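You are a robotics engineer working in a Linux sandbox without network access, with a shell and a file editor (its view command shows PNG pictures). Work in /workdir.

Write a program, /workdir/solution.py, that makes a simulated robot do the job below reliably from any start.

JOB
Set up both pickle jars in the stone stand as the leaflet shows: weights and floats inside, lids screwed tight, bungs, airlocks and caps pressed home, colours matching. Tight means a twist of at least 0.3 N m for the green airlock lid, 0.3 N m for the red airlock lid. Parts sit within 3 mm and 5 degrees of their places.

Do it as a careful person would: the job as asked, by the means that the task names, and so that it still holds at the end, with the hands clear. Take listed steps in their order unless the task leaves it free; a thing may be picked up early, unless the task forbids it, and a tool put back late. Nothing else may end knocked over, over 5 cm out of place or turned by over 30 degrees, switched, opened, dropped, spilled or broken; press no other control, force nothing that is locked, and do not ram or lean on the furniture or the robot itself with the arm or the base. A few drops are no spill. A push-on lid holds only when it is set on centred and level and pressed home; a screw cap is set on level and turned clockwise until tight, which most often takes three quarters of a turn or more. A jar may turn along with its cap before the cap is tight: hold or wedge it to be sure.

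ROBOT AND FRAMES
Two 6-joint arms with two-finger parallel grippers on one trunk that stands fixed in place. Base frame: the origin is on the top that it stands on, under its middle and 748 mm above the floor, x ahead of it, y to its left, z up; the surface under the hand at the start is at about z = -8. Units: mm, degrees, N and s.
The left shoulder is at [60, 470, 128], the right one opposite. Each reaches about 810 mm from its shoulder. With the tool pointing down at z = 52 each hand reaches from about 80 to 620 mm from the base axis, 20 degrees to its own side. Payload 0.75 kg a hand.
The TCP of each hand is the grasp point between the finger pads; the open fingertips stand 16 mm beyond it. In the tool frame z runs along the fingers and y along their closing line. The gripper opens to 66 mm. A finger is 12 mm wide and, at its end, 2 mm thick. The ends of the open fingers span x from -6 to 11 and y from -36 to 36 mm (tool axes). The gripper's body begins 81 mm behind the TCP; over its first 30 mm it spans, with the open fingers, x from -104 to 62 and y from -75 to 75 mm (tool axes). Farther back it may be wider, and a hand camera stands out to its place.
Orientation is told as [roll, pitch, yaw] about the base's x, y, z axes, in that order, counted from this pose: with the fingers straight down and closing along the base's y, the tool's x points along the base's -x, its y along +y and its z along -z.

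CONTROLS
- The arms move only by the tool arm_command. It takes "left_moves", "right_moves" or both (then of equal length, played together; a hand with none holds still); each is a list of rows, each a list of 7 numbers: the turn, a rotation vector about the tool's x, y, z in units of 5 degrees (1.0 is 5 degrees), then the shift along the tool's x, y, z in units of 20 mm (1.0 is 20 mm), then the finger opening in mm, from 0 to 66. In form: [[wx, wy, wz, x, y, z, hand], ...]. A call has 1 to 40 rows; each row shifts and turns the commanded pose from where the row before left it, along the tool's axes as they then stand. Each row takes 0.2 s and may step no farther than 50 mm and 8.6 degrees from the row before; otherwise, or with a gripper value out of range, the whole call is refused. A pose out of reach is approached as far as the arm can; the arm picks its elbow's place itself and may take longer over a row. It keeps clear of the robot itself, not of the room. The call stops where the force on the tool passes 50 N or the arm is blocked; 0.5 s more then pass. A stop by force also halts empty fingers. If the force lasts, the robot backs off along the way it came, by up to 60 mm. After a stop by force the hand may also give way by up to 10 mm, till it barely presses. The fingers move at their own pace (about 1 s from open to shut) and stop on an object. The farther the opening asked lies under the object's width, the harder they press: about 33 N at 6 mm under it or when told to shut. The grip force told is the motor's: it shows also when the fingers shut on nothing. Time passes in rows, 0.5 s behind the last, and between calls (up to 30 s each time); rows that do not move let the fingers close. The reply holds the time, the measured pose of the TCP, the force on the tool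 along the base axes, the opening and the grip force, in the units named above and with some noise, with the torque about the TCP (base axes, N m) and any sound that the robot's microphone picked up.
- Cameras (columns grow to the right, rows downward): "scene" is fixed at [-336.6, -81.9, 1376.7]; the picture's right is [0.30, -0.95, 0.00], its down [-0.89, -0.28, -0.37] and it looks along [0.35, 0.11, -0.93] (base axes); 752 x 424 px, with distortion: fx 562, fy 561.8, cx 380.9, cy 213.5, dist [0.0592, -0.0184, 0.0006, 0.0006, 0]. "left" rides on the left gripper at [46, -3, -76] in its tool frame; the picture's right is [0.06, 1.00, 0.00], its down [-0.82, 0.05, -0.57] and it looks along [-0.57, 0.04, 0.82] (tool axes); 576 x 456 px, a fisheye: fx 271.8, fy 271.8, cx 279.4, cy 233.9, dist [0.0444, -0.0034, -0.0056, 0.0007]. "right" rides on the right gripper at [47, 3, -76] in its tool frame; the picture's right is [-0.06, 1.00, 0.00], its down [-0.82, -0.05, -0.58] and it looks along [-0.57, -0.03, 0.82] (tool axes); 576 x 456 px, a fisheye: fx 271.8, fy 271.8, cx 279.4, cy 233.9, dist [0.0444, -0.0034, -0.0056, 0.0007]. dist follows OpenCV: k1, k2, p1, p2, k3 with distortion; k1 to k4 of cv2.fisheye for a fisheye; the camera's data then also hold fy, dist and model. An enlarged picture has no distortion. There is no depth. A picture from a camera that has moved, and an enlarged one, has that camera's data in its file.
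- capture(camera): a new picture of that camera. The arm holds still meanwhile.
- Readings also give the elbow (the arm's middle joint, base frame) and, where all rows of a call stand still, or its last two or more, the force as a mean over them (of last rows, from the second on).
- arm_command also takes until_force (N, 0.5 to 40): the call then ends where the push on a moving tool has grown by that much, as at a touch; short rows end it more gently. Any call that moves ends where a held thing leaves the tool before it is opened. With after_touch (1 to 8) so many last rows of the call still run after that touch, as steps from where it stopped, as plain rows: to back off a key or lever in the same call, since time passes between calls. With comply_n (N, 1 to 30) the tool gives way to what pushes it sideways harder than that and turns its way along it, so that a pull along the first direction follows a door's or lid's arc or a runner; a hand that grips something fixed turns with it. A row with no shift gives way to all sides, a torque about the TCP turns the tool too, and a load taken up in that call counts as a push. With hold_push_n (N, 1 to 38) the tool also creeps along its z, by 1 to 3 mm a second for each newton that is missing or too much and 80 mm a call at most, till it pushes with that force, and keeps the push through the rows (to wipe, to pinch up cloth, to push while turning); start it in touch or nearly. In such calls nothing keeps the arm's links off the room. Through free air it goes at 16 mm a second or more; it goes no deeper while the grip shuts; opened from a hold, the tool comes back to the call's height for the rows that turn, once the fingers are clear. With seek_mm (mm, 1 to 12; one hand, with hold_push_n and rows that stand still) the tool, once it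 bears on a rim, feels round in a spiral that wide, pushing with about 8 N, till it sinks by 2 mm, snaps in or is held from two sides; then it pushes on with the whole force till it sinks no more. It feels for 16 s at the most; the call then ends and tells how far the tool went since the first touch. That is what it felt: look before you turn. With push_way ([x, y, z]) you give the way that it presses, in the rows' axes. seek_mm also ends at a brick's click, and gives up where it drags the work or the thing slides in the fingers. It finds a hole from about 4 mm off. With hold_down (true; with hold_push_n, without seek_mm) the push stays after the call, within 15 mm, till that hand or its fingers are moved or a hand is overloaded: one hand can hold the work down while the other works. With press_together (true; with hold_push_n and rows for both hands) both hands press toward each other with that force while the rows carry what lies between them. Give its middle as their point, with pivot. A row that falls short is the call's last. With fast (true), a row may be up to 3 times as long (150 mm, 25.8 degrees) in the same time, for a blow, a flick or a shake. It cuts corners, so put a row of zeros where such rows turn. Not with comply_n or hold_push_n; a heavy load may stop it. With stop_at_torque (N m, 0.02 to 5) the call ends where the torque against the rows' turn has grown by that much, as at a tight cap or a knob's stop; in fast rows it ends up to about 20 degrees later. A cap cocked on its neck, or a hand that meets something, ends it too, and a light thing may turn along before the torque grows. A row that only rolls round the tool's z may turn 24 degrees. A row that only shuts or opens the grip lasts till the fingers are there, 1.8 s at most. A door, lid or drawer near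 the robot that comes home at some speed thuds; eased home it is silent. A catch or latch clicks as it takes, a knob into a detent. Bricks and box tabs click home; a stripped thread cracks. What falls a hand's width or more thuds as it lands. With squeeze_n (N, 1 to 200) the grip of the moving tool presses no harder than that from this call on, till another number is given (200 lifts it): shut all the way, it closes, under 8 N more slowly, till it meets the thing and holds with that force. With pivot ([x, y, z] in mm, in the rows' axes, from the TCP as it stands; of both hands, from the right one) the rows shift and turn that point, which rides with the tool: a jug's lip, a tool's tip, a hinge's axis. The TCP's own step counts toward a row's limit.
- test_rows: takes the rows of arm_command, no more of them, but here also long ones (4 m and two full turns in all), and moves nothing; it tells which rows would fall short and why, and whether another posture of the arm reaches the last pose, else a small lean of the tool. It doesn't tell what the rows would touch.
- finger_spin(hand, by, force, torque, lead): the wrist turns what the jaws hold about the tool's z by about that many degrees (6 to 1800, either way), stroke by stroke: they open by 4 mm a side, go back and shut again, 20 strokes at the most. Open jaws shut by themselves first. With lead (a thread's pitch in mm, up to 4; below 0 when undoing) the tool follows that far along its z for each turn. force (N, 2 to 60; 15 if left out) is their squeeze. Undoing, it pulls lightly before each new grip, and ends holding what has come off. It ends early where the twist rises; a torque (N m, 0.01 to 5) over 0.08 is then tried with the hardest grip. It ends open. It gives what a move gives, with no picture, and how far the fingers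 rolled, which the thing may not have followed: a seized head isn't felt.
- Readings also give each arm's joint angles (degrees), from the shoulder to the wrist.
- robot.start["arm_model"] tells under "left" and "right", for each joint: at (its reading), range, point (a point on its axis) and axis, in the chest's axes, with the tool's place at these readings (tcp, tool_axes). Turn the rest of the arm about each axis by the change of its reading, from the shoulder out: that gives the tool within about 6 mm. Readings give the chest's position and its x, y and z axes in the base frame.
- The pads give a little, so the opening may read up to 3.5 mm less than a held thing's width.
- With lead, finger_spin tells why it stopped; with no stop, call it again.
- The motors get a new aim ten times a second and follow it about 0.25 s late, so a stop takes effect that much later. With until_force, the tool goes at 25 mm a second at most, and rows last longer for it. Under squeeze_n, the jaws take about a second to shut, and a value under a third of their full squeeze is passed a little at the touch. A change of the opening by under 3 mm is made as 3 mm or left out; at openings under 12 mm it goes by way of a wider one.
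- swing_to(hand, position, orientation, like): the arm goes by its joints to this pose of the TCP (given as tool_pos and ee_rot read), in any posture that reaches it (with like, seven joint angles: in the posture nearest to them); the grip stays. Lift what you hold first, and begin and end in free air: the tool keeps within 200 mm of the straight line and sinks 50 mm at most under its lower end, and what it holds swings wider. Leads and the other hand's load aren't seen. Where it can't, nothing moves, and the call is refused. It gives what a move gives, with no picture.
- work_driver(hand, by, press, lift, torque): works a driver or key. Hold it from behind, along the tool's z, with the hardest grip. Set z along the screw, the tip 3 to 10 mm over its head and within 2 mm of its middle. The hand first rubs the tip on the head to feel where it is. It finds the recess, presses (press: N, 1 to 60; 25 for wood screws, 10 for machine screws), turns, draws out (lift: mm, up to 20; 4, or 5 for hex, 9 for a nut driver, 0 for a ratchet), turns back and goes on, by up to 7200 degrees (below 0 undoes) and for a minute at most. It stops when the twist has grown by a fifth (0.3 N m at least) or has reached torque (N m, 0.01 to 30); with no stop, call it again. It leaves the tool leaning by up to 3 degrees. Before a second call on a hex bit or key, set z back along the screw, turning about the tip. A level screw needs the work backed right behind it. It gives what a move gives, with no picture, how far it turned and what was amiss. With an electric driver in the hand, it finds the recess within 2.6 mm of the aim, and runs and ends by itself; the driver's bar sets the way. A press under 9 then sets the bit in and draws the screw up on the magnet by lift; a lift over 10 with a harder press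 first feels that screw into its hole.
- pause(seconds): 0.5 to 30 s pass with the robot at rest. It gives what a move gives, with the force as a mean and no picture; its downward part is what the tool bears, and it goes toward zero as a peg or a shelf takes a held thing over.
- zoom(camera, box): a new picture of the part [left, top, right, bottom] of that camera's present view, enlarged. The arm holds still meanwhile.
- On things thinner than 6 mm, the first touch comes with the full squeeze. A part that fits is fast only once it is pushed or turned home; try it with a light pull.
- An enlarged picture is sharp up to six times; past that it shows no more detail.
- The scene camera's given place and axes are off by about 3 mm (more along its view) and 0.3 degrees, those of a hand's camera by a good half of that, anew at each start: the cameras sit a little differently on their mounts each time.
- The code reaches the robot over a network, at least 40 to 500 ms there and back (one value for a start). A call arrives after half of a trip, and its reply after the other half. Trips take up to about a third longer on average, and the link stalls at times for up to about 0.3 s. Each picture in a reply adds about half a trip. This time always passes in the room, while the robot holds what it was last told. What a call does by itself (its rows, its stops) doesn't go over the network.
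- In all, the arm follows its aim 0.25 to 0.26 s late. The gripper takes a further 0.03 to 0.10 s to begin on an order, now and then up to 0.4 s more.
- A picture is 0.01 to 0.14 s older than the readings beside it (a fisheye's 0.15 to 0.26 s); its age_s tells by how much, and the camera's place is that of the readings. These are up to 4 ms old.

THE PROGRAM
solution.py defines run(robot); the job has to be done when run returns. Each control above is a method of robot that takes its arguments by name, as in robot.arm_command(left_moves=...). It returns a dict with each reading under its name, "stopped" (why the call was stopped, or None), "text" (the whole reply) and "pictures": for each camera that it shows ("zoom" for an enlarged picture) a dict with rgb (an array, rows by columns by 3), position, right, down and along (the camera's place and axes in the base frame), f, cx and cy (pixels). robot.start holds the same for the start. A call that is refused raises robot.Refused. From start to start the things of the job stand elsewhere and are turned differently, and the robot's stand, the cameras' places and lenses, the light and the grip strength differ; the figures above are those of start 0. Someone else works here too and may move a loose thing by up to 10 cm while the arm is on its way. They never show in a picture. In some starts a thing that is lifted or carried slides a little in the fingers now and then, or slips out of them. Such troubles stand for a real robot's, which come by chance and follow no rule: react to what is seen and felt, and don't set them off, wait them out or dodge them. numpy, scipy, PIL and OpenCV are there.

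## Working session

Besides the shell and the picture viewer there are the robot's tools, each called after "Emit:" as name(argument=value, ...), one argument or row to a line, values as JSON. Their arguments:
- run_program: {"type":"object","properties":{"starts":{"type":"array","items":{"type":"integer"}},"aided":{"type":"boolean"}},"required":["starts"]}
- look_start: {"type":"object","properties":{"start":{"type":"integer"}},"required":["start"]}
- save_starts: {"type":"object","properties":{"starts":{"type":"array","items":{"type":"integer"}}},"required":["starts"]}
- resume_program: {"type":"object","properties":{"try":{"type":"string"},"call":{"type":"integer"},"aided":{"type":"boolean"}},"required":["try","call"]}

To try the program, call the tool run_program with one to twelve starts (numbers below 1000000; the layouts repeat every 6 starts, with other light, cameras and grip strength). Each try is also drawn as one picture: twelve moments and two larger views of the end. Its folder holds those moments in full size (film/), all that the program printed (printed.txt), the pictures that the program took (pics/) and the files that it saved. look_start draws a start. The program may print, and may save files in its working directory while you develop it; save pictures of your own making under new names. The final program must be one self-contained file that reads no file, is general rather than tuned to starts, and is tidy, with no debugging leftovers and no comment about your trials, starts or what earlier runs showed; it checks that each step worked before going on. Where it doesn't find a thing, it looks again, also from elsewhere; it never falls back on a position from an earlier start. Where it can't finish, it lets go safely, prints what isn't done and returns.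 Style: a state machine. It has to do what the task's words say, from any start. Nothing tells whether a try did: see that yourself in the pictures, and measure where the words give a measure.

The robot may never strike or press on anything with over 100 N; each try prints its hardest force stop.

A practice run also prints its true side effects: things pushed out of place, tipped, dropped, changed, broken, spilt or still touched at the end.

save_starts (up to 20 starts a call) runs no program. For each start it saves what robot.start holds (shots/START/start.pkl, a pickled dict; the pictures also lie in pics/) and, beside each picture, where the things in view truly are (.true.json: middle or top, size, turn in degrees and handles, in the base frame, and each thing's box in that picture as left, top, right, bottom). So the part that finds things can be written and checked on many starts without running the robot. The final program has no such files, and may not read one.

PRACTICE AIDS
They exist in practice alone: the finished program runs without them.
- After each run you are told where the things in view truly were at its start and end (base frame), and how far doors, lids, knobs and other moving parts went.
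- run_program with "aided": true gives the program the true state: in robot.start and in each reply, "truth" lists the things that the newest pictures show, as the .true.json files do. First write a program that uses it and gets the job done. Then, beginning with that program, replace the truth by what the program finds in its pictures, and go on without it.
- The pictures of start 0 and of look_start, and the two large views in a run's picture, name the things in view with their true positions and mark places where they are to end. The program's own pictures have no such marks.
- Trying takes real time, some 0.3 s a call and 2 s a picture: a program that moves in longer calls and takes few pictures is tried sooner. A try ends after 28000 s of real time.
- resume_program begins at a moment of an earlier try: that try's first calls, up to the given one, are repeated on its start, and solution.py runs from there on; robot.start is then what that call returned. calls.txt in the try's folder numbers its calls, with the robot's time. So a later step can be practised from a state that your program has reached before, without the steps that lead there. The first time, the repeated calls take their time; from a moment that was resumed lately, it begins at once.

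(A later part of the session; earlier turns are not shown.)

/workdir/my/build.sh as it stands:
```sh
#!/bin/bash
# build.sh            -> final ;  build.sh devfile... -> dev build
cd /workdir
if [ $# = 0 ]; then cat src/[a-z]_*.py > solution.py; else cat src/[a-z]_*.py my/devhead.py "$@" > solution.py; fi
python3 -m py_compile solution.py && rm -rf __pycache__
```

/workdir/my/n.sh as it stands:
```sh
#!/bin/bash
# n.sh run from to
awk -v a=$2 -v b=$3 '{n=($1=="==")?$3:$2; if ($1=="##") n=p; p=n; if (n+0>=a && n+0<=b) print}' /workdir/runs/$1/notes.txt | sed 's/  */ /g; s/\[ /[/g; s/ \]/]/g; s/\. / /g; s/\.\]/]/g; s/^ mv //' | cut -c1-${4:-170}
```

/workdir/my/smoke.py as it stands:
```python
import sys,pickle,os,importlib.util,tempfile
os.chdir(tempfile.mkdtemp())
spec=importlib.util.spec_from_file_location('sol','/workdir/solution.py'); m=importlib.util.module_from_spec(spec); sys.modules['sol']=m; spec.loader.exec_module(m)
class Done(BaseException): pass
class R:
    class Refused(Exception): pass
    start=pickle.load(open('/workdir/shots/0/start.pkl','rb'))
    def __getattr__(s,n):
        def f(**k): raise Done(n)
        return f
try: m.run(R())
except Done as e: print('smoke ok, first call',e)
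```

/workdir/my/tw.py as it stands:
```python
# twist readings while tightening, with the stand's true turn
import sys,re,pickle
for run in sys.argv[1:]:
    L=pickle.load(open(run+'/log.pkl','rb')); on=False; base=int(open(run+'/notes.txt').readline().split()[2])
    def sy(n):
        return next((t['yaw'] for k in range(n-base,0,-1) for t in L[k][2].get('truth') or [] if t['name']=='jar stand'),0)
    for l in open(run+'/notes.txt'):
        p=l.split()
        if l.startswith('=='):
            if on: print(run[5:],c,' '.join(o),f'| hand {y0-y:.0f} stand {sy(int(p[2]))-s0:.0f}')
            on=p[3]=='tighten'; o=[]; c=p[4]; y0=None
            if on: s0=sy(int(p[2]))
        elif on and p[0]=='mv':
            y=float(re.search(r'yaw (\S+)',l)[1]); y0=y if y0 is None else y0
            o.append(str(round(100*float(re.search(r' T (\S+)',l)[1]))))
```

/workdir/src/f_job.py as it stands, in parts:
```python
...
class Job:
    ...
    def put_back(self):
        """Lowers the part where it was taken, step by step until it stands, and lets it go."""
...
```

```bash
cd /workdir && rm my/resume.txt; cp -r src my/src_029
python3 my/sum.py runs/029_start* | cut -c1-420; python3 my/tw.py runs/029_*; n=$(grep '== call.*tighten green' runs/029_start45/notes.txt | head -1 | cut -d' ' -f3); my/n.sh 029_start45 $((n+3)) $((n+24)) 100 | cut -d' ' -f1,4-
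```

```text
029_start45 {'snap': 6} Fmax 36  truth ok | red jar [ 0.8 -1.  1.7] t0.3 ; turned 549 twist 0.56; turned 553 twist 0.58; red float [-1.6 0.2 0.7] t0.8  |  | setbacks ['294 green bung: forced', '356 red bung: forced', '408 green airlock: forced', '468 red airlock: forced']
029_start47 {'snap': 6} Fmax 42  truth ok | turned 542 twist 0.54; turned 546 twist 0.39 | 147 lid:F 0.07/1.00 s0.5 c0.0 | setbacks ['147 green lid: it is not where it was', '296 green bung: forced', '369 red bung: forced', '428 green airlock: forced', '496 red airlock: forced']
029_start45 green 5 8 14 16 26 28 26 29 38 36 43 39 43 48 53 54 49 53 52 55 56 59 54 19 | hand 50 stand -5
029_start45 red 8 10 16 18 25 28 29 36 34 34 39 43 46 51 43 47 50 55 51 61 61 62 55 11 | hand 53 stand -8
029_start47 green 0 3 17 17 20 30 30 26 28 34 37 31 35 38 70 18 | hand 42 stand 0
029_start47 red 4 -1 0 -2 2 4 3 2 6 20 21 23 24 30 34 30 29 30 48 22 | hand -34 stand 0
185 sock [-0.4 1.8 118.9] tilt 0.3 yaw -48 F [-1 5 12] T 0.14 op 56.3 [226 37 136 -2 0] 
186 sock [-0.4 1.8 118.9] tilt 0.4 yaw -49 F [0 2 13] T 0.16 op 56.3 [226 37 136 -3 0] 
187 sock [-0.3 1.8 118.9] tilt 0.3 yaw -53 F [0 -0 15] T 0.26 op 56.3 [226 37 136 -7 0] 
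188 sock [-0.4 1.9 118.8] tilt 0.4 yaw -54 F [1 2 15] T 0.28 op 56.3 [226 37 136 -8 0] 
189 sock [-0.4 1.9 118.8] tilt 0.3 yaw -56 F [1 -2 19] T 0.26 op 56.3 [226 37 136 -10 0] 
190 sock [-0.2 1.9 118.8] tilt 0.3 yaw -57 F [1 -3 22] T 0.29 op 56.3 [226 37 136 -11 0] 
191 sock [-0.2 1.9 118.8] tilt 0.4 yaw -59 F [0 0 19] T 0.38 op 56.3 [226 37 136 -12 0] 
192 sock [-0.2 1.9 118.7] tilt 0.3 yaw -60 F [1 -4 23] T 0.36 op 56.3 [226 37 136 -14 0] 
193 sock [-0.1 2 118.7] tilt 0.4 yaw -61 F [1 -3 23] T 0.43 op 56.3 [226 37 136 -15 0] 
194 sock [-0.2 1.9 118.7] tilt 0.4 yaw -63 F [2 -5 26] T 0.39 op 56.3 [226 37 136 -17 0] 
195 sock [-0.1 1.9 118.7] tilt 0.3 yaw -64 F [2 -6 25] T 0.43 op 56.3 [226 37 136 -18 0] 
196 sock [-0.1 1.9 118.7] tilt 0.4 yaw -65 F [1 -6 27] T 0.48 op 56.3 [226 37 136 -19 0] 
197 sock [-0.1 2.1 118.6] tilt 0.4 yaw -67 F [2 -6 26] T 0.53 op 56.3 [226 37 136 -21 0] 
198 sock [-0 2.1 118.6] tilt 0.3 yaw -68 F [1 -6 26] T 0.54 op 56.3 [226 37 136 -22 0] 
199 sock [-0.1 2.1 118.6] tilt 0.4 yaw -70 F [2 -5 25] T 0.49 op 56.3 [226 37 136 -24 0] 
200 sock [-0 2.1 118.6] tilt 0.4 yaw -71 F [2 -6 26] T 0.53 op 56.3 [226 37 136 -25 0] 
201 sock [-0.1 2.1 118.4] tilt 0.4 yaw -73 F [-1 -1 24] T 0.52 op 56.3 [226 37 135 -27 0] 
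202 sock [0.1 2.2 118.5] tilt 0.4 yaw -74 F [2 -5 27] T 0.55 op 56.3 [226 37 135 -28 0] 
203 sock [0.1 2.2 118.4] tilt 0.4 yaw -76 F [-2 0 23] T 0.56 op 56.3 [226 37 135 -30 0] 
204 sock [0.1 2.2 118.4] tilt 0.4 yaw -77 F [1 -3 27] T 0.59 op 56.3 [226 37 135 -31 0] 
205 sock [0.1 2.6 118.5] tilt 0.6 yaw -79 F [-3 5 20] T 0.54 op 56.3 [226 37 135 -33 0] 
206 sock [0.1 2.6 118.7] tilt 0.5 yaw -79 F [-2 7 2] T 0.19 op 56.3 [226 37 136 -33 0] 
== release green lid t 334.9
```

```bash
cd /workdir && my/build.sh my/full.py; python3 my/smoke.py; rm -rf __pycache__; du -sh runs; df -h /workdir | tail -1
```

```text
smoke ok, first call arm_command
5.0G	runs
/dev/vda        252G  6.5G   75G   8% /
```

Emit:
run_program(
  starts=[49,50,51,52,53,54,55,56,57,58,59,60],
  aided=true,
)

```text
start 49: the program ran to its end; ended at 1043 s after 542 calls; force stops 0; side effects: none; picture: runs/030_start49/film.png
truly, at the start (base frame, mm): jar stand middle [158.0, -9.0, 13.0], turned -68.0 degrees; green tomato jar middle [217.0, 181.0, 72.0], turned -87.0 degrees; pickle weight middle [215.0, 291.0, 19.0], turned -87.0 degrees; airlock float middle [24.0, 228.0, 23.0], turned -87.0 degrees; red pepper jar middle [281.0, -193.0, 72.0], turned -86.0 degrees; pickle weight middle [293.0, -302.0, 19.0], turned -86.0 degrees; airlock float middle [95.0, -263.0, 23.0], turned -86.0 degrees; green airlock lid middle [122.0, 175.0, 17.0], turned -87.0 degrees; green bung middle [42.0, 166.0, 16.0], turned -87.0 degrees; green airlock middle [125.0, 291.0, 44.0], turned -87.0 degrees; green airlock cap middle [35.0, 291.0, 12.0], turned -87.0 degrees; red airlock lid middle [186.0, -199.0, 17.0], turned -86.0 degrees; red bung middle [106.0, -199.0, 16.0],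 turned -86.0 degrees; red airlock middle [203.0, -313.0, 44.0], turned -86.0 degrees; red airlock cap middle [114.0, -325.0, 12.0], turned -86.0 degrees; pickling leaflet middle [430.0, -45.0, 128.0], turned -84.0 degrees
truly, at the end (base frame, mm): jar stand middle [150.0, -11.0, 13.0], turned -78.0 degrees; green tomato jar middle [138.0, 41.0, 74.0], turned -79.0 degrees; pickle weight middle [138.0, 40.0, 123.0], turned -133.0 degrees; red pepper jar middle [160.0, -62.0, 74.0], turned -79.0 degrees; pickle weight middle [161.0, -61.0, 123.0], turned -153.0 degrees; airlock float middle [160.0, -63.0, 193.0], turned -83.0 degrees; green airlock lid middle [138.0, 41.0, 137.0], turned 163.0 degrees; green bung middle [138.0, 41.0, 151.0], turned -64.0 degrees; green airlock middle [138.0, 41.0, 179.0], turned -86.0 degrees; green airlock cap middle [138.0, 41.0, 213.0], turned -84.0 degrees; red airlock lid middle [160.0, -62.0, 137.0], turned -159.0 degrees; red bung middle [160.0, -62.0, 151.0], turned -74.0 degrees; red airlock middle [160.0, -62.0, 179.0], turned -83.0 degrees; red airlock cap middle [160.0, -62.0, 213.0], turned -84.0 degrees; pepper board middle [193.0, -254.0, 11.0], turned -86.0 degrees; tomato board middle [124.0, 232.0, 11.0], turned -87.0 degrees
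Both jars are set up.

start 50: the program ran to its end; ended at 967 s after 641 calls; force stops 0; side effects: none; picture: runs/030_start50/film.png
truly, at the start (base frame, mm): jar stand middle [164.0, 13.0, 10.0], turned -69.0 degrees; green tomato jar middle [236.0, 210.0, 69.0], turned -91.0 degrees; pickle weight middle [243.0, 320.0, 16.0], turned -91.0 degrees; airlock float middle [47.0, 270.0, 20.0], turned -91.0 degrees; red pepper jar middle [211.0, -168.0, 69.0], turned -94.0 degrees; pickle weight middle [208.0, -278.0, 16.0], turned -94.0 degrees; airlock float middle [17.0, -211.0, 20.0], turned -94.0 degrees; green airlock lid middle [141.0, 211.0, 14.0], turned -91.0 degrees; green bung middle [61.0, 207.0, 14.0], turned -91.0 degrees; green airlock middle [153.0, 326.0, 42.0], turned -91.0 degrees; green airlock cap middle [63.0, 333.0, 9.0], turned -91.0 degrees; red airlock lid middle [117.0, -160.0, 14.0], turned -94.0 degrees; red bung middle [37.0, -149.0, 14.0], turned -94.0 degrees; red airlock middle [118.0, -276.0, 42.0], turned -94.0 degrees; red airlock cap middle [27.0, -275.0, 9.0], turned -94.0 degrees; checked towel middle [288.0, -589.0, 15.0], its own corners [[260.0, -579.0, -6.0], [386.0, -541.0, -6.0], [389.0, -631.0, -6.0], [138.0, -678.0, -6.0]], 23% lying open
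truly, at the end (base frame, mm): jar stand middle [164.0, 13.0, 10.0], turned -69.0 degrees; green tomato jar middle [146.0, 61.0, 71.0], turned -69.0 degrees; pickle weight middle [145.0, 60.0, 120.0], turned -34.0 degrees; red pepper jar middle [181.0, -36.0, 71.0], turned -69.0 degrees; pickle weight middle [183.0, -37.0, 120.0], turned -56.0 degrees; airlock float middle [182.0, -37.0, 190.0], turned -95.0 degrees; green airlock lid middle [146.0, 61.0, 134.0], turned -33.0 degrees; green bung middle [146.0, 61.0, 148.0], turned -122.0 degrees; green airlock middle [146.0, 61.0, 176.0], turned -99.0 degrees; green airlock cap middle [146.0, 61.0, 210.0], turned -101.0 degrees; red airlock lid middle [181.0, -36.0, 134.0], turned 46.0 degrees; red bung middle [181.0, -36.0, 148.0], turned -105.0 degrees; red airlock middle [181.0, -36.0, 176.0], turned -96.0 degrees; red airlock cap middle [181.0, -36.0, 210.0], turned -99.0 degrees; tomato board middle [146.0, 266.0, 8.0], turned -91.0 degrees; pepper board middle [117.0, -216.0, 8.0], turned -94.0 degrees
Both jars are set up.

start 51: the program ran to its end; ended at 1011 s after 543 calls; force stops 0; side effects: none; picture: runs/030_start51/film.png
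truly, at the start (base frame, mm): jar stand middle [223.0, -15.0, 11.0], turned -93.0 degrees; green tomato jar middle [262.0, 217.0, 70.0], turned -86.0 degrees; pickle weight middle [259.0, 327.0, 17.0], turned -86.0 degrees; airlock float middle [69.0, 261.0, 21.0], turned -86.0 degrees; red pepper jar middle [215.0, -189.0, 70.0], turned -88.0 degrees; pickle weight middle [224.0, -299.0, 17.0], turned -88.0 degrees; airlock float middle [28.0, -255.0, 21.0], turned -88.0 degrees; green airlock lid middle [168.0, 210.0, 15.0], turned -86.0 degrees; green bung middle [88.0, 199.0, 15.0], turned -86.0 degrees; green airlock middle [169.0, 325.0, 43.0], turned -86.0 degrees; green airlock cap middle [79.0, 325.0, 10.0], turned -86.0 degrees; red airlock lid middle [120.0, -193.0, 15.0], turned -88.0 degrees; red bung middle [40.0, -191.0, 15.0], turned -88.0 degrees; red airlock middle [135.0, -307.0, 43.0], turned -88.0 degrees; red airlock cap middle [45.0, -317.0, 10.0], turned -88.0 degrees; pickling leaflet middle [438.0, -36.0, 127.0], turned -101.0 degrees
truly, at the end (base frame, mm): jar stand middle [223.0, -15.0, 11.0], turned -93.0 degrees; green tomato jar middle [226.0, 36.0, 72.0], turned -94.0 degrees; pickle weight middle [227.0, 36.0, 121.0], turned -129.0 degrees; red pepper jar middle [220.0, -67.0, 72.0], turned -95.0 degrees; pickle weight middle [221.0, -68.0, 121.0], turned -149.0 degrees; green airlock lid middle [226.0, 36.0, 136.0], turned -26.0 degrees; green bung middle [226.0, 36.0, 149.0], turned -86.0 degrees; green airlock middle [226.0, 36.0, 177.0], turned -87.0 degrees; green airlock cap middle [226.0, 36.0, 211.0], turned -83.0 degrees; red airlock lid middle [220.0, -67.0, 136.0], turned 60.0 degrees; red bung middle [220.0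, -67.0, 149.0], turned -92.0 degrees; red airlock middle [220.0, -67.0, 177.0], turned -89.0 degrees; red airlock cap middle [220.0, -67.0, 211.0], turned -85.0 degrees; tomato board middle [168.0, 266.0, 9.0], turned -86.0 degrees; pepper board middle [128.0, -248.0, 9.0], turned -88.0 degrees; checked towel middle [305.0, -599.0, 16.0], its own corners [[277.0, -590.0, -5.0], [402.0, -549.0, -5.0], [407.0, -639.0, -5.0], [156.0, -691.0, -5.0]], 23% lying open
Both jars are set up.

start 52: the program ran to its end; ended at 889 s after 547 calls; force stops 0; side effects: none; picture: runs/030_start52/film.png
truly, at the start (base frame, mm): jar stand middle [168.0, -22.0, 13.0], turned -82.0 degrees; green tomato jar middle [194.0, 178.0, 72.0], turned -85.0 degrees; pickle weight middle [190.0, 288.0, 19.0], turned -85.0 degrees; airlock float middle [0.0, 220.0, 23.0], turned -85.0 degrees; red pepper jar middle [191.0, -202.0, 72.0], turned -92.0 degrees; pickle weight middle [193.0, -312.0, 19.0], turned -92.0 degrees; airlock float middle [0.0, -254.0, 23.0], turned -92.0 degrees; green airlock lid middle [99.0, 170.0, 17.0], turned -85.0 degrees; green bung middle [20.0, 158.0, 16.0], turned -85.0 degrees; green airlock middle [100.0, 285.0, 44.0], turned -85.0 degrees; green airlock cap middle [10.0, 284.0, 12.0], turned -85.0 degrees; red airlock lid middle [97.0, -199.0, 17.0], turned -92.0 degrees; red bung middle [17.0, -191.0, 16.0], turned -92.0 degrees; red airlock middle [103.0, -314.0, 44.0], turned -92.0 degrees; red airlock cap middle [13.0, -317.0, 12.0], turned -92.0 degrees; pickling leaflet middle [381.0, -1.0, 129.0], turned -91.0 degrees
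truly, at the end (base frame, mm): jar stand middle [168.0, -22.0, 13.0], turned -83.0 degrees; green tomato jar middle [161.0, 30.0, 74.0], turned -85.0 degrees; red pepper jar middle [174.0, -74.0, 74.0], turned -83.0 degrees; pickle weight middle [175.0, -74.0, 123.0], turned -59.0 degrees; green airlock lid middle [161.0, 30.0, 137.0], turned -37.0 degrees; green airlock middle [161.0, 30.0, 179.0], turned -89.0 degrees; green airlock cap middle [161.0, 30.0, 213.0], turned -89.0 degrees; red airlock lid middle [174.0, -74.0, 137.0], turned 88.0 degrees; red bung middle [174.0, -74.0, 151.0], turned -93.0 degrees; red airlock middle [174.0, -74.0, 179.0], turned -94.0 degrees; red airlock cap middle [174.0, -74.0, 213.0], turned -93.0 degrees; pepper board middle [99.0, -255.0, 11.0], turned -92.0 degrees; tomato board middle [100.0, 226.0, 11.0], turned -85.0 degrees; checked towel middle [325.0, -611.0, 18.0], its own corners [[297.0, -605.0, -3.0], [416.0, -550.0, -3.0], [431.0, -639.0, -3.0], [188.0, -719.0, -3.0]], 23% lying open; pickling leaflet middle [381.0, -1.0, 129.0], turned -91.0 degrees
Both jars are set up.

start 53: the program ran to its end; ended at 887 s after 539 calls; force stops 0; side effects: none; picture: runs/030_start53/film.png
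truly, at the start (base frame, mm): jar stand middle [130.0, -1.0, 11.0], turned -101.0 degrees; green tomato jar middle [228.0, 190.0, 70.0], turned -89.0 degrees; pickle weight middle [231.0, 300.0, 17.0], turned -89.0 degrees; airlock float middle [37.0, 245.0, 21.0], turned -89.0 degrees; red pepper jar middle [210.0, -191.0, 70.0], turned -100.0 degrees; pickle weight middle [197.0, -300.0, 17.0], turned -100.0 degrees; green airlock lid middle [133.0, 188.0, 15.0], turned -89.0 degrees; green bung middle [53.0, 182.0, 15.0], turned -89.0 degrees; green airlock middle [141.0, 304.0, 43.0], turned -89.0 degrees; green airlock cap middle [51.0, 308.0, 10.0], turned -89.0 degrees; red airlock lid middle [116.0, -175.0, 15.0], turned -100.0 degrees; red bung middle [38.0, -157.0, 15.0], turned -100.0 degrees; red airlock middle [107.0, -290.0, 43.0], turned -100.0 degrees; red airlock cap middle [17.0, -281.0, 10.0], turned -100.0 degrees; pickling leaflet middle [432.0, -45.0, 127.0], turned -94.0 degrees; tomato board middle [137.0, 243.0, 9.0], turned -89.0 degrees
truly, at the end (base frame, mm): jar stand middle [130.0, -4.0, 11.0], turned -111.0 degrees; green tomato jar middle [149.0, 45.0, 72.0], turned -113.0 degrees; pickle weight middle [150.0, 44.0, 121.0], turned -137.0 degrees; red pepper jar middle [111.0, -52.0, 72.0], turned -113.0 degrees; pickle weight middle [112.0, -52.0, 121.0], turned -159.0 degrees; airlock float middle [110.0, -53.0, 191.0], turned -122.0 degrees; green airlock lid middle [149.0, 45.0, 135.0], turned -43.0 degrees; green bung middle [149.0, 45.0, 149.0], turned -74.0 degrees; green airlock middle [149.0, 45.0, 177.0], turned -92.0 degrees; green airlock cap middle [149.0, 45.0, 211.0], turned -93.0 degrees; red airlock lid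 middle [111.0, -52.0, 135.0], turned 176.0 degrees; red bung middle [111.0, -52.0, 149.0], turned 177.0 degrees; red airlock middle [111.0, -52.0, 177.0], turned -122.0 degrees; red airlock cap middle [111.0, -52.0, 211.0], turned -121.0 degrees; tomato board middle [138.0, 243.0, 9.0], turned -89.0 degrees; pepper board middle [112.0, -231.0, 9.0], turned -100.0 degrees
Both jars are set up.

start 54: the program ran to its end; ended at 851 s after 571 calls; force stops 0; side effects: none; picture: runs/030_start54/film.png
truly, at the start (base frame, mm): jar stand middle [149.0, 8.0, 9.0], turned -71.0 degrees; green tomato jar middle [254.0, 225.0, 68.0], turned -84.0 degrees; pickle weight middle [248.0, 335.0, 15.0], turned -84.0 degrees; airlock float middle [59.0, 264.0, 19.0], turned -84.0 degrees; red pepper jar middle [267.0, -188.0, 68.0], turned -94.0 degrees; pickle weight middle [264.0, -298.0, 15.0], turned -94.0 degrees; airlock float middle [74.0, -232.0, 19.0], turned -94.0 degrees; green airlock lid middle [159.0, 216.0, 13.0], turned -84.0 degrees; green bung middle [80.0, 203.0, 13.0], turned -84.0 degrees; green airlock middle [158.0, 331.0, 41.0], turned -84.0 degrees; green airlock cap middle [68.0, 329.0, 8.0], turned -84.0 degrees; red airlock lid middle [173.0, -181.0, 13.0], turned -94.0 degrees; red bung middle [93.0, -170.0, 13.0], turned -94.0 degrees; red airlock middle [174.0, -296.0, 41.0], turned -94.0 degrees; red airlock cap middle [84.0, -296.0, 8.0], turned -94.0 degrees; pickling leaflet middle [452.0, 32.0, 125.0], turned -86.0 degrees
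truly, at the end (base frame, mm): jar stand middle [149.0, 8.0, 9.0], turned -71.0 degrees; green tomato jar middle [133.0, 57.0, 70.0], turned -73.0 degrees; pickle weight middle [133.0, 58.0, 119.0], turned -117.0 degrees; red pepper jar middle [166.0, -41.0, 70.0], turned -73.0 degrees; pickle weight middle [166.0, -41.0, 119.0], turned -99.0 degrees; airlock float middle [166.0, -42.0, 189.0], turned -96.0 degrees; green airlock lid middle [133.0, 57.0, 134.0], turned -144.0 degrees; green bung middle [133.0, 57.0, 147.0], turned -92.0 degrees; green airlock middle [133.0, 57.0, 176.0], turned -82.0 degrees; green airlock cap middle [133.0, 57.0, 209.0], turned -84.0 degrees; red airlock lid middle [166.0, -41.0, 134.0], turned -148.0 degrees; red bung middle [166.0, -41.0, 147.0], turned -85.0 degrees; red airlock middle [166.0, -41.0, 176.0], turned -101.0 degrees; red airlock cap middle [166.0, -41.0, 209.0], turned -101.0 degrees; tomato board middle [159.0, 272.0, 7.0], turned -84.0 degrees; pepper board middle [173.0, -236.0, 7.0], turned -94.0 degrees
Both jars are set up.

start 55: the program ran to its end; ended at 883 s after 680 calls; force stops 0; side effects: none; picture: runs/030_start55/film.png
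truly, at the start (base frame, mm): jar stand middle [158.0, -9.0, 13.0], turned -68.0 degrees; green tomato jar middle [217.0, 181.0, 72.0], turned -87.0 degrees; pickle weight middle [215.0, 291.0, 19.0], turned -87.0 degrees; airlock float middle [24.0, 228.0, 23.0], turned -87.0 degrees; red pepper jar middle [281.0, -193.0, 72.0], turned -86.0 degrees; pickle weight middle [293.0, -302.0, 19.0], turned -86.0 degrees; airlock float middle [95.0, -263.0, 23.0], turned -86.0 degrees; green airlock lid middle [122.0, 175.0, 17.0], turned -87.0 degrees; green bung middle [42.0, 166.0, 16.0], turned -87.0 degrees; green airlock middle [125.0, 291.0, 44.0], turned -87.0 degrees; green airlock cap middle [35.0, 291.0, 12.0], turned -87.0 degrees; red airlock lid middle [186.0, -199.0, 17.0], turned -86.0 degrees; red bung middle [106.0, -199.0, 16.0], turned -86.0 degrees; red airlock middle [203.0, -313.0, 44.0], turned -86.0 degrees; red airlock cap middle [114.0, -325.0, 12.0], turned -86.0 degrees; pickling leaflet middle [430.0, -45.0, 128.0], turned -84.0 degrees
truly, at the end (base frame, mm): jar stand middle [158.0, -9.0, 13.0], turned -68.0 degrees; green tomato jar middle [138.0, 38.0, 74.0], turned -69.0 degrees; pickle weight middle [190.0, 237.0, 19.0], turned -85.0 degrees; airlock float middle [24.0, 228.0, 23.0], turned -87.0 degrees; red pepper jar middle [177.0, -58.0, 74.0], turned -69.0 degrees; pickle weight middle [176.0, -58.0, 123.0], turned -144.0 degrees; airlock float middle [177.0, -58.0, 193.0], turned -83.0 degrees; green airlock lid middle [122.0, 175.0, 17.0], turned -87.0 degrees; green bung middle [42.0, 166.0, 16.0], turned -87.0 degrees; green airlock middle [125.0, 291.0, 44.0], turned -87.0 degrees; green airlock cap middle [35.0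, 291.0, 12.0], turned -87.0 degrees; red airlock lid middle [177.0, -58.0, 137.0], turned -146.0 degrees; red bung middle [177.0, -58.0, 151.0], turned -55.0 degrees; red airlock middle [177.0, -58.0, 179.0], turned -84.0 degrees; red airlock cap middle [177.0, -58.0, 213.0], turned -79.0 degrees; tomato board middle [124.0, 230.0, 11.0], turned -87.0 degrees
Not done: green weight, green lid, green bung, green airlock, green float, green cap

start 56: the program ran to its end; ended at 855 s after 543 calls; force stops 0; side effects: none; picture: runs/030_start56/film.png
truly, at the start (base frame, mm): jar stand middle [164.0, 13.0, 10.0], turned -69.0 degrees; green tomato jar middle [236.0, 210.0, 69.0], turned -91.0 degrees; pickle weight middle [243.0, 320.0, 16.0], turned -91.0 degrees; airlock float middle [47.0, 270.0, 20.0], turned -91.0 degrees; red pepper jar middle [211.0, -168.0, 69.0], turned -94.0 degrees; pickle weight middle [208.0, -278.0, 16.0], turned -94.0 degrees; airlock float middle [17.0, -211.0, 20.0], turned -94.0 degrees; green airlock lid middle [141.0, 211.0, 14.0], turned -91.0 degrees; green bung middle [61.0, 207.0, 14.0], turned -91.0 degrees; green airlock middle [153.0, 326.0, 42.0], turned -91.0 degrees; green airlock cap middle [63.0, 333.0, 9.0], turned -91.0 degrees; red airlock lid middle [117.0, -160.0, 14.0], turned -94.0 degrees; red bung middle [37.0, -149.0, 14.0], turned -94.0 degrees; red airlock middle [118.0, -276.0, 42.0], turned -94.0 degrees; red airlock cap middle [27.0, -275.0, 9.0], turned -94.0 degrees; checked towel middle [288.0, -589.0, 15.0], its own corners [[260.0, -579.0, -6.0], [386.0, -541.0, -6.0], [389.0, -631.0, -6.0], [138.0, -678.0, -6.0]], 23% lying open
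truly, at the end (base frame, mm): jar stand middle [164.0, 13.0, 10.0], turned -69.0 degrees; green tomato jar middle [146.0, 61.0, 71.0], turned -71.0 degrees; pickle weight middle [145.0, 62.0, 120.0], turned -126.0 degrees; red pepper jar middle [183.0, -36.0, 71.0], turned -70.0 degrees; pickle weight middle [182.0, -37.0, 120.0], turned -145.0 degrees; airlock float middle [183.0, -37.0, 190.0], turned -94.0 degrees; green airlock lid middle [146.0, 61.0, 134.0], turned -34.0 degrees; green bung middle [146.0, 61.0, 148.0], turned -111.0 degrees; green airlock middle [146.0, 61.0, 176.0], turned -95.0 degrees; green airlock cap middle [146.0, 61.0, 210.0], turned -94.0 degrees; red airlock lid middle [183.0, -36.0, 134.0], turned 65.0 degrees; red bung middle [183.0, -36.0, 148.0], turned -96.0 degrees; red airlock middle [183.0, -36.0, 176.0], turned -94.0 degrees; red airlock cap middle [183.0, -36.0, 210.0], turned -95.0 degrees; tomato board middle [147.0, 266.0, 8.0], turned -91.0 degrees; pepper board middle [117.0, -216.0, 8.0], turned -94.0 degrees
Both jars are set up.

start 57: the program ran to its end; ended at 888 s after 596 calls; force stops 0; side effects: none; picture: runs/030_start57/film.png
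truly, at the start (base frame, mm): jar stand middle [223.0, -15.0, 11.0], turned -93.0 degrees; green tomato jar middle [262.0, 217.0, 70.0], turned -86.0 degrees; pickle weight middle [259.0, 327.0, 17.0], turned -86.0 degrees; airlock float middle [69.0, 261.0, 21.0], turned -86.0 degrees; red pepper jar middle [215.0, -189.0, 70.0], turned -88.0 degrees; pickle weight middle [224.0, -299.0, 17.0], turned -88.0 degrees; airlock float middle [28.0, -255.0, 21.0], turned -88.0 degrees; green airlock lid middle [168.0, 210.0, 15.0], turned -86.0 degrees; green bung middle [88.0, 199.0, 15.0], turned -86.0 degrees; green airlock middle [169.0, 325.0, 43.0], turned -86.0 degrees; green airlock cap middle [79.0, 325.0, 10.0], turned -86.0 degrees; red airlock lid middle [120.0, -193.0, 15.0], turned -88.0 degrees; red bung middle [40.0, -191.0, 15.0], turned -88.0 degrees; red airlock middle [135.0, -307.0, 43.0], turned -88.0 degrees; red airlock cap middle [45.0, -317.0, 10.0], turned -88.0 degrees; pickling leaflet middle [438.0, -36.0, 127.0], turned -101.0 degrees
truly, at the end (base frame, mm): jar stand middle [223.0, -15.0, 11.0], turned -93.0 degrees; green tomato jar middle [226.0, 37.0, 72.0], turned -94.0 degrees; red pepper jar middle [220.0, -67.0, 72.0], turned -95.0 degrees; pickle weight middle [220.0, -67.0, 121.0], turned -149.0 degrees; green airlock lid middle [226.0, 37.0, 136.0], turned -24.0 degrees; green bung middle [226.0, 37.0, 149.0], turned -91.0 degrees; green airlock middle [226.0, 37.0, 177.0], turned -91.0 degrees; green airlock cap middle [226.0, 37.0, 211.0], turned -84.0 degrees; red airlock lid middle [220.0, -67.0, 136.0], turned 61.0 degrees; red bung middle [220.0, -67.0, 149.0], turned -92.0 degrees; red airlock middle [220.0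, -67.0, 177.0], turned -91.0 degrees; red airlock cap middle [220.0, -67.0, 211.0], turned -91.0 degrees; tomato board middle [170.0, 265.0, 9.0], turned -86.0 degrees; pepper board middle [127.0, -248.0, 9.0], turned -88.0 degrees; checked towel middle [305.0, -599.0, 16.0], its own corners [[277.0, -590.0, -5.0], [402.0, -549.0, -5.0], [407.0, -639.0, -5.0], [156.0, -691.0, -5.0]], 23% lying open; pickling leaflet middle [438.0, -36.0, 127.0], turned -101.0 degrees
Both jars are set up.

start 58: the program ran to its end; ended at 903 s after 583 calls; force stops 0; side effects: none; picture: runs/030_start58/film.png
truly, at the start (base frame, mm): jar stand middle [168.0, -22.0, 13.0], turned -82.0 degrees; green tomato jar middle [194.0, 178.0, 72.0], turned -85.0 degrees; pickle weight middle [190.0, 288.0, 19.0], turned -85.0 degrees; airlock float middle [0.0, 220.0, 23.0], turned -85.0 degrees; red pepper jar middle [192.0, -202.0, 72.0], turned -92.0 degrees; pickle weight middle [193.0, -312.0, 19.0], turned -92.0 degrees; airlock float middle [0.0, -254.0, 23.0], turned -92.0 degrees; green airlock lid middle [99.0, 170.0, 17.0], turned -85.0 degrees; green bung middle [20.0, 158.0, 16.0], turned -85.0 degrees; green airlock middle [100.0, 285.0, 44.0], turned -85.0 degrees; green airlock cap middle [9.0, 284.0, 12.0], turned -85.0 degrees; red airlock lid middle [97.0, -199.0, 17.0], turned -92.0 degrees; red bung middle [17.0, -191.0, 16.0], turned -92.0 degrees; red airlock middle [103.0, -314.0, 44.0], turned -92.0 degrees; red airlock cap middle [13.0, -317.0, 12.0], turned -92.0 degrees; pickling leaflet middle [381.0, -1.0, 129.0], turned -91.0 degrees
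truly, at the end (base frame, mm): jar stand middle [168.0, -22.0, 13.0], turned -83.0 degrees; green tomato jar middle [161.0, 30.0, 74.0], turned -83.0 degrees; red pepper jar middle [175.0, -73.0, 74.0], turned -84.0 degrees; pickle weight middle [174.0, -73.0, 123.0], turned -59.0 degrees; green airlock lid middle [161.0, 30.0, 137.0], turned -37.0 degrees; green bung middle [161.0, 30.0, 151.0], turned -92.0 degrees; green airlock middle [161.0, 30.0, 179.0], turned -88.0 degrees; green airlock cap middle [161.0, 30.0, 213.0], turned -90.0 degrees; red airlock lid middle [175.0, -73.0, 137.0], turned 88.0 degrees; red bung middle [175.0, -73.0, 151.0], turned -94.0 degrees; red airlock middle [175.0, -73.0, 179.0], turned -101.0 degrees; red airlock cap middle [175.0, -73.0, 213.0], turned -96.0 degrees; pepper board middle [100.0, -254.0, 11.0], turned -92.0 degrees; tomato board middle [99.0, 225.0, 11.0], turned -85.0 degrees; checked towel middle [325.0, -611.0, 18.0], its own corners [[297.0, -605.0, -3.0], [416.0, -550.0, -3.0], [431.0, -639.0, -3.0], [188.0, -719.0, -3.0]], 23% lying open; pickling leaflet middle [381.0, -1.0, 129.0], turned -91.0 degrees
Both jars are set up.

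start 59: the program ran to its end; ended at 1046 s after 622 calls; force stops 0; side effects: none; picture: runs/030_start59/film.png
truly, at the start (base frame, mm): jar stand middle [130.0, -1.0, 11.0], turned -101.0 degrees; green tomato jar middle [227.0, 190.0, 70.0], turned -89.0 degrees; pickle weight middle [231.0, 300.0, 17.0], turned -89.0 degrees; airlock float middle [37.0, 245.0, 21.0], turned -89.0 degrees; red pepper jar middle [210.0, -191.0, 70.0], turned -100.0 degrees; pickle weight middle [197.0, -300.0, 17.0], turned -100.0 degrees; airlock float middle [13.0, -216.0, 21.0], turned -100.0 degrees; green airlock lid middle [133.0, 188.0, 15.0], turned -89.0 degrees; green bung middle [53.0, 182.0, 15.0], turned -89.0 degrees; green airlock middle [141.0, 304.0, 43.0], turned -89.0 degrees; green airlock cap middle [51.0, 308.0, 10.0], turned -89.0 degrees; red airlock lid middle [116.0, -175.0, 15.0], turned -100.0 degrees; red bung middle [38.0, -157.0, 15.0], turned -100.0 degrees; red airlock middle [107.0, -290.0, 43.0], turned -100.0 degrees; red airlock cap middle [17.0, -281.0, 10.0], turned -100.0 degrees; pickling leaflet middle [432.0, -45.0, 127.0], turned -94.0 degrees
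truly, at the end (base frame, mm): jar stand middle [130.0, -2.0, 11.0], turned -101.0 degrees; green tomato jar middle [141.0, 49.0, 72.0], turned -101.0 degrees; pickle weight middle [140.0, 51.0, 121.0], turned -127.0 degrees; airlock float middle [144.0, 49.0, 191.0], turned -117.0 degrees; red pepper jar middle [120.0, -53.0, 72.0], turned -104.0 degrees; pickle weight middle [120.0, -52.0, 121.0], turned -149.0 degrees; airlock float middle [13.0, -218.0, 21.0], turned -99.0 degrees; green airlock lid middle [141.0, 49.0, 135.0], turned -29.0 degrees; green bung middle [141.0, 49.0, 149.0], turned -123.0 degrees; green airlock middle [141.0, 49.0, 177.0], turned -85.0 degrees; green airlock cap middle [54.0, 303.0, 10.0], turned -86.0 degrees; red airlock lid middle [120.0, -53.0, 135.0], turned -108.0 degrees; red bung middle [120.0, -53.0, 153.0], turned -132.0 degrees; red airlock middle [107.0, -291.0, 43.0], turned -99.0 degrees; red airlock cap middle [18.0, -282.0, 10.0], turned -99.0 degrees; tomato board middle [143.0, 243.0, 9.0], turned -86.0 degrees
Not done: green float, green cap, red bung, red airlock, red float, red cap

start 60: the program ran to its end; ended at 665 s after 608 calls; force stops 0; side effects: none; picture: runs/030_start60/film.png
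truly, at the start (base frame, mm): jar stand middle [149.0, 8.0, 9.0], turned -71.0 degrees; green tomato jar middle [254.0, 225.0, 68.0], turned -84.0 degrees; pickle weight middle [248.0, 335.0, 15.0], turned -84.0 degrees; airlock float middle [59.0, 264.0, 19.0], turned -84.0 degrees; red pepper jar middle [267.0, -188.0, 68.0], turned -94.0 degrees; pickle weight middle [264.0, -298.0, 15.0], turned -94.0 degrees; airlock float middle [74.0, -232.0, 19.0], turned -94.0 degrees; green airlock lid middle [159.0, 216.0, 13.0], turned -84.0 degrees; green bung middle [80.0, 203.0, 13.0], turned -84.0 degrees; green airlock middle [158.0, 331.0, 41.0], turned -84.0 degrees; green airlock cap middle [68.0, 328.0, 8.0], turned -84.0 degrees; red airlock lid middle [173.0, -181.0, 13.0], turned -94.0 degrees; red bung middle [93.0, -170.0, 13.0], turned -94.0 degrees; red airlock middle [174.0, -296.0, 41.0], turned -94.0 degrees; red airlock cap middle [84.0, -296.0, 8.0], turned -94.0 degrees; pickling leaflet middle [452.0, 32.0, 125.0], turned -86.0 degrees
truly, at the end (base frame, mm): jar stand middle [149.0, 8.0, 9.0], turned -71.0 degrees; green tomato jar middle [133.0, 57.0, 70.0], turned -71.0 degrees; pickle weight middle [218.0, 290.0, 15.0], turned -83.0 degrees; airlock float middle [59.0, 264.0, 19.0], turned -84.0 degrees; red pepper jar middle [166.0, -42.0, 70.0], turned -72.0 degrees; pickle weight middle [165.0, -42.0, 119.0], turned -148.0 degrees; airlock float middle [166.0, -43.0, 189.0], turned -96.0 degrees; green airlock lid middle [159.0, 216.0, 13.0], turned -84.0 degrees; green bung middle [80.0, 203.0, 13.0], turned -84.0 degrees; green airlock middle [158.0, 331.0, 41.0], turned -84.0 degrees; green airlock cap middle [68.0, 328.0,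 8.0], turned -84.0 degrees; red airlock lid middle [166.0, -42.0, 134.0], turned -152.0 degrees; red bung middle [166.0, -42.0, 147.0], turned -76.0 degrees; red airlock middle [166.0, -42.0, 176.0], turned -96.0 degrees; red airlock cap middle [166.0, -42.0, 209.0], turned -101.0 degrees; tomato board middle [159.0, 271.0, 7.0], turned -84.0 degrees
Not done: green weight, green lid, green bung, green airlock, green float, green cap
```

```bash
cd /workdir; python3 my/sum.py runs/030_start*; for r in runs/030_start*; do echo $r; grep '^!!' $r/notes.txt | cut -c1-200; done
```

```text
030_start49 {'snap': 6} Fmax 31  truth ok | green jar [-0.1 0.9 1.7] t0.6 ; green lid [ 1.2 -1.7 0.8] t0.3 turned 553 twist 0.46 ; turned 557 twist 0.36 |  | setbacks []
030_start50 {'snap': 6} Fmax 44 tamptamptamptamptamp truth ok | green jar [0.2 0.2 1.9] t0.4 ; turned 552 twist 0.56; turned 554 twist 0.42; green bung [ 0.1 -0.2 1.7] t0.1 ; red bung [0.1 0.2 1.7] t0.4  |  | setbacks []
030_start51 {'snap': 6} Fmax 29  truth ok | turned 543 twist 0.45; turned 547 twist 0.52 | 220 jar:N lid:T 0.73/0.97 s1.4; 473 cap:F 0.05/1.00 s0.3 c0.0 | setbacks ['473 green cap: it is not where it was']
030_start52 {'snap': 6} Fmax 32  truth ok | turned 543 twist 0.47; turned 545 twist 0.56 |  | setbacks ['278 green bung: it did not go in']
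030_start53 {'snap': 6} Fmax 28  truth ok | turned 553 twist 0.47; turned 552 twist 0.45 |  | setbacks []
030_start54 {'snap': 6} Fmax 31 tamptamp truth ok | turned 549 twist 0.44; turned 553 twist 0.38 |  | setbacks ['128 red weight: the hand was stopped on its way']
030_start55 {'snap': 3} Fmax 44 tamptamp TRUTH-BAD weightL [190.0, 237.0, 19.0] t0; floatL [24.0, 228.0, 23.0] t0; lidL [122.0, 175.0, 17.0] t0; bungL [42.0, 166.0, 16.0] t0; airlockL [125.0, 291.0, 44.0] t0; capL [35.0, 291.0, 12.0] t0 | turned 546 twist 0.50; red bung [-0.1 -0.2 2. ] t0.1  | 98 weight:F 0.07/0.93 s0.5 c0.9 | setbacks ['98 green weight: it is not where it was', '169 green weight: the hand cannot get there', '223 green weight: the hand cannot get there', '277 green weight: the hand cannot get there', '331 green weight: the hand cannot get there']
030_start56 {'snap': 6} Fmax 39  truth ok | green jar [0.7 0.3 2.3] t0.8 ; turned 545 twist 0.68; turned 552 twist 0.58; red float [-1.9 0.1 0.4] t0.7  |  | setbacks []
030_start57 {'snap': 6} Fmax 32  truth ok | turned 543 twist 0.49; turned 546 twist 0.43 | 36 jar:F 0.29/0.92 s3.3 c1.0; 51 jar:F 0.32/1.00 s1.9 c1.0; 288 jar:N lid:T 0.75/0.98 s0.7 | setbacks ['36 green jar: it sits wrongly between the fingers', '51 green jar: it is not where it was']
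030_start58 {'snap': 6} Fmax 47  truth ok | turned 543 twist 0.59; turned 544 twist 0.61; green float [-0.1 1.6 0.3] t0.1  | 32 jar:F 0.27/0.93 s4.1 c1.0; 47 jar:F 0.23/1.00 s2.7 c1.0 | setbacks ['32 green jar: it sits wrongly between the fingers', '47 green jar: it is not where it was']
030_start59 {'snap': 2} Fmax 33  TRUTH-BAD floatL [144.0, 49.0, 191.0] t0; floatR [13.0, -218.0, 21.0] t0; capL [54.0, 303.0, 10.0] t0; bungR [120.0, -53.0, 153.0] t45; airlockR [107.0, -291.0, 43.0] t0; capR [18.0, -282.0, 10.0] t0 | turned 546 twist 0.46; turned 545 twist 0.40 | 272 lid:F 0.28/0.97 s3.2 c1.0 bung:T 0.72/0.63 s0.4; 286 lid:F 0.86/1.00 s6.8 c1.0 bung:T 0.90/0.68 s0.3; 488 float:F 0.10/1.00 s1.4 c0.4; 591 float:F 0.31/0.82 s1.4 c0.0 | setbacks ['281 green bung: it did not go in', '344 red bung: it is not to be seen in its place', '365 red bung: it is not to be seen standing upright', '385 red bung: it is not to be seen standing upright', '405 red bung: it is not to be seen standing upright']
030_start60 {'snap': 3} Fmax 38 tamp TRUTH-BAD weightL [218.0, 290.0, 15.0] t0; floatL [59.0, 264.0, 19.0] t0; lidL [159.0, 216.0, 13.0] t0; bungL [80.0, 203.0, 13.0] t0; airlockL [158.0, 331.0, 41.0] t0; capL [68.0, 328.0, 8.0] t0 | turned 556 twist 0.43 | 91 weight:F 0.09/0.93 s0.7 c1.0 | setbacks ['91 green weight: it is not where it was', '155 green weight: the hand cannot get there', '203 green weight: the hand cannot get there', '251 green weight: the hand cannot get there', '299 green weight: the hand cannot get there']
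runs/030_start49
!! Both jars are set up.
runs/030_start50
!! Both jars are set up.
runs/030_start51
!! green cap: it is not where it was
!! Both jars are set up.
runs/030_start52
!! green bung: it did not go in
!! Both jars are set up.
runs/030_start53
!! Both jars are set up.
runs/030_start54
!! red weight: the hand was stopped on its way
!! Both jars are set up.
runs/030_start55
!! green weight: it is not where it was
!! green weight: the hand cannot get there
!! green weight: the hand cannot get there
!! green weight: the hand cannot get there
!! green weight: the hand cannot get there
!! green weight: the hand cannot get there
!! red bung: it did not go in
!! Not done: green weight, green lid, green bung, green airlock, green float, green cap
runs/030_start56
!! Both jars are set up.
runs/030_start57
!! green jar: it sits wrongly between the fingers
!! green jar: it is not where it was
!! Both jars are set up.
runs/030_start58
!! green jar: it sits wrongly between the fingers
!! green jar: it is not where it was
!! Both jars are set up.
runs/030_start59
!! green bung: it did not go in
!! red bung: it is not to be seen in its place
!! red bung: it is not to be seen standing upright
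!! red bung: it is not to be seen standing upright
!! red bung: it is not to be seen standing upright
!! red bung: it is not to be seen standing upright
!! red bung: it is not to be seen standing upright
!! green float: it is not where it was
!! green float: it does not sit right
!! green float: it does not sit right
!! green float: it sits wrongly between the fingers
!! green float: it sits wrongly between the fingers
!! green float: it sits wrongly between the fingers
!! Not done: green float, green cap, red bung, red airlock, red float, red cap
runs/030_start60
!! green weight: it is not where it was
!! green weight: the hand cannot get there
!! green weight: the hand cannot get there
!! green weight: the hand cannot get there
!! green weight: the hand cannot get there
!! green weight: the hand cannot get there
!! Not done: green weight, green lid, green bung, green airlock, green float, green cap
```

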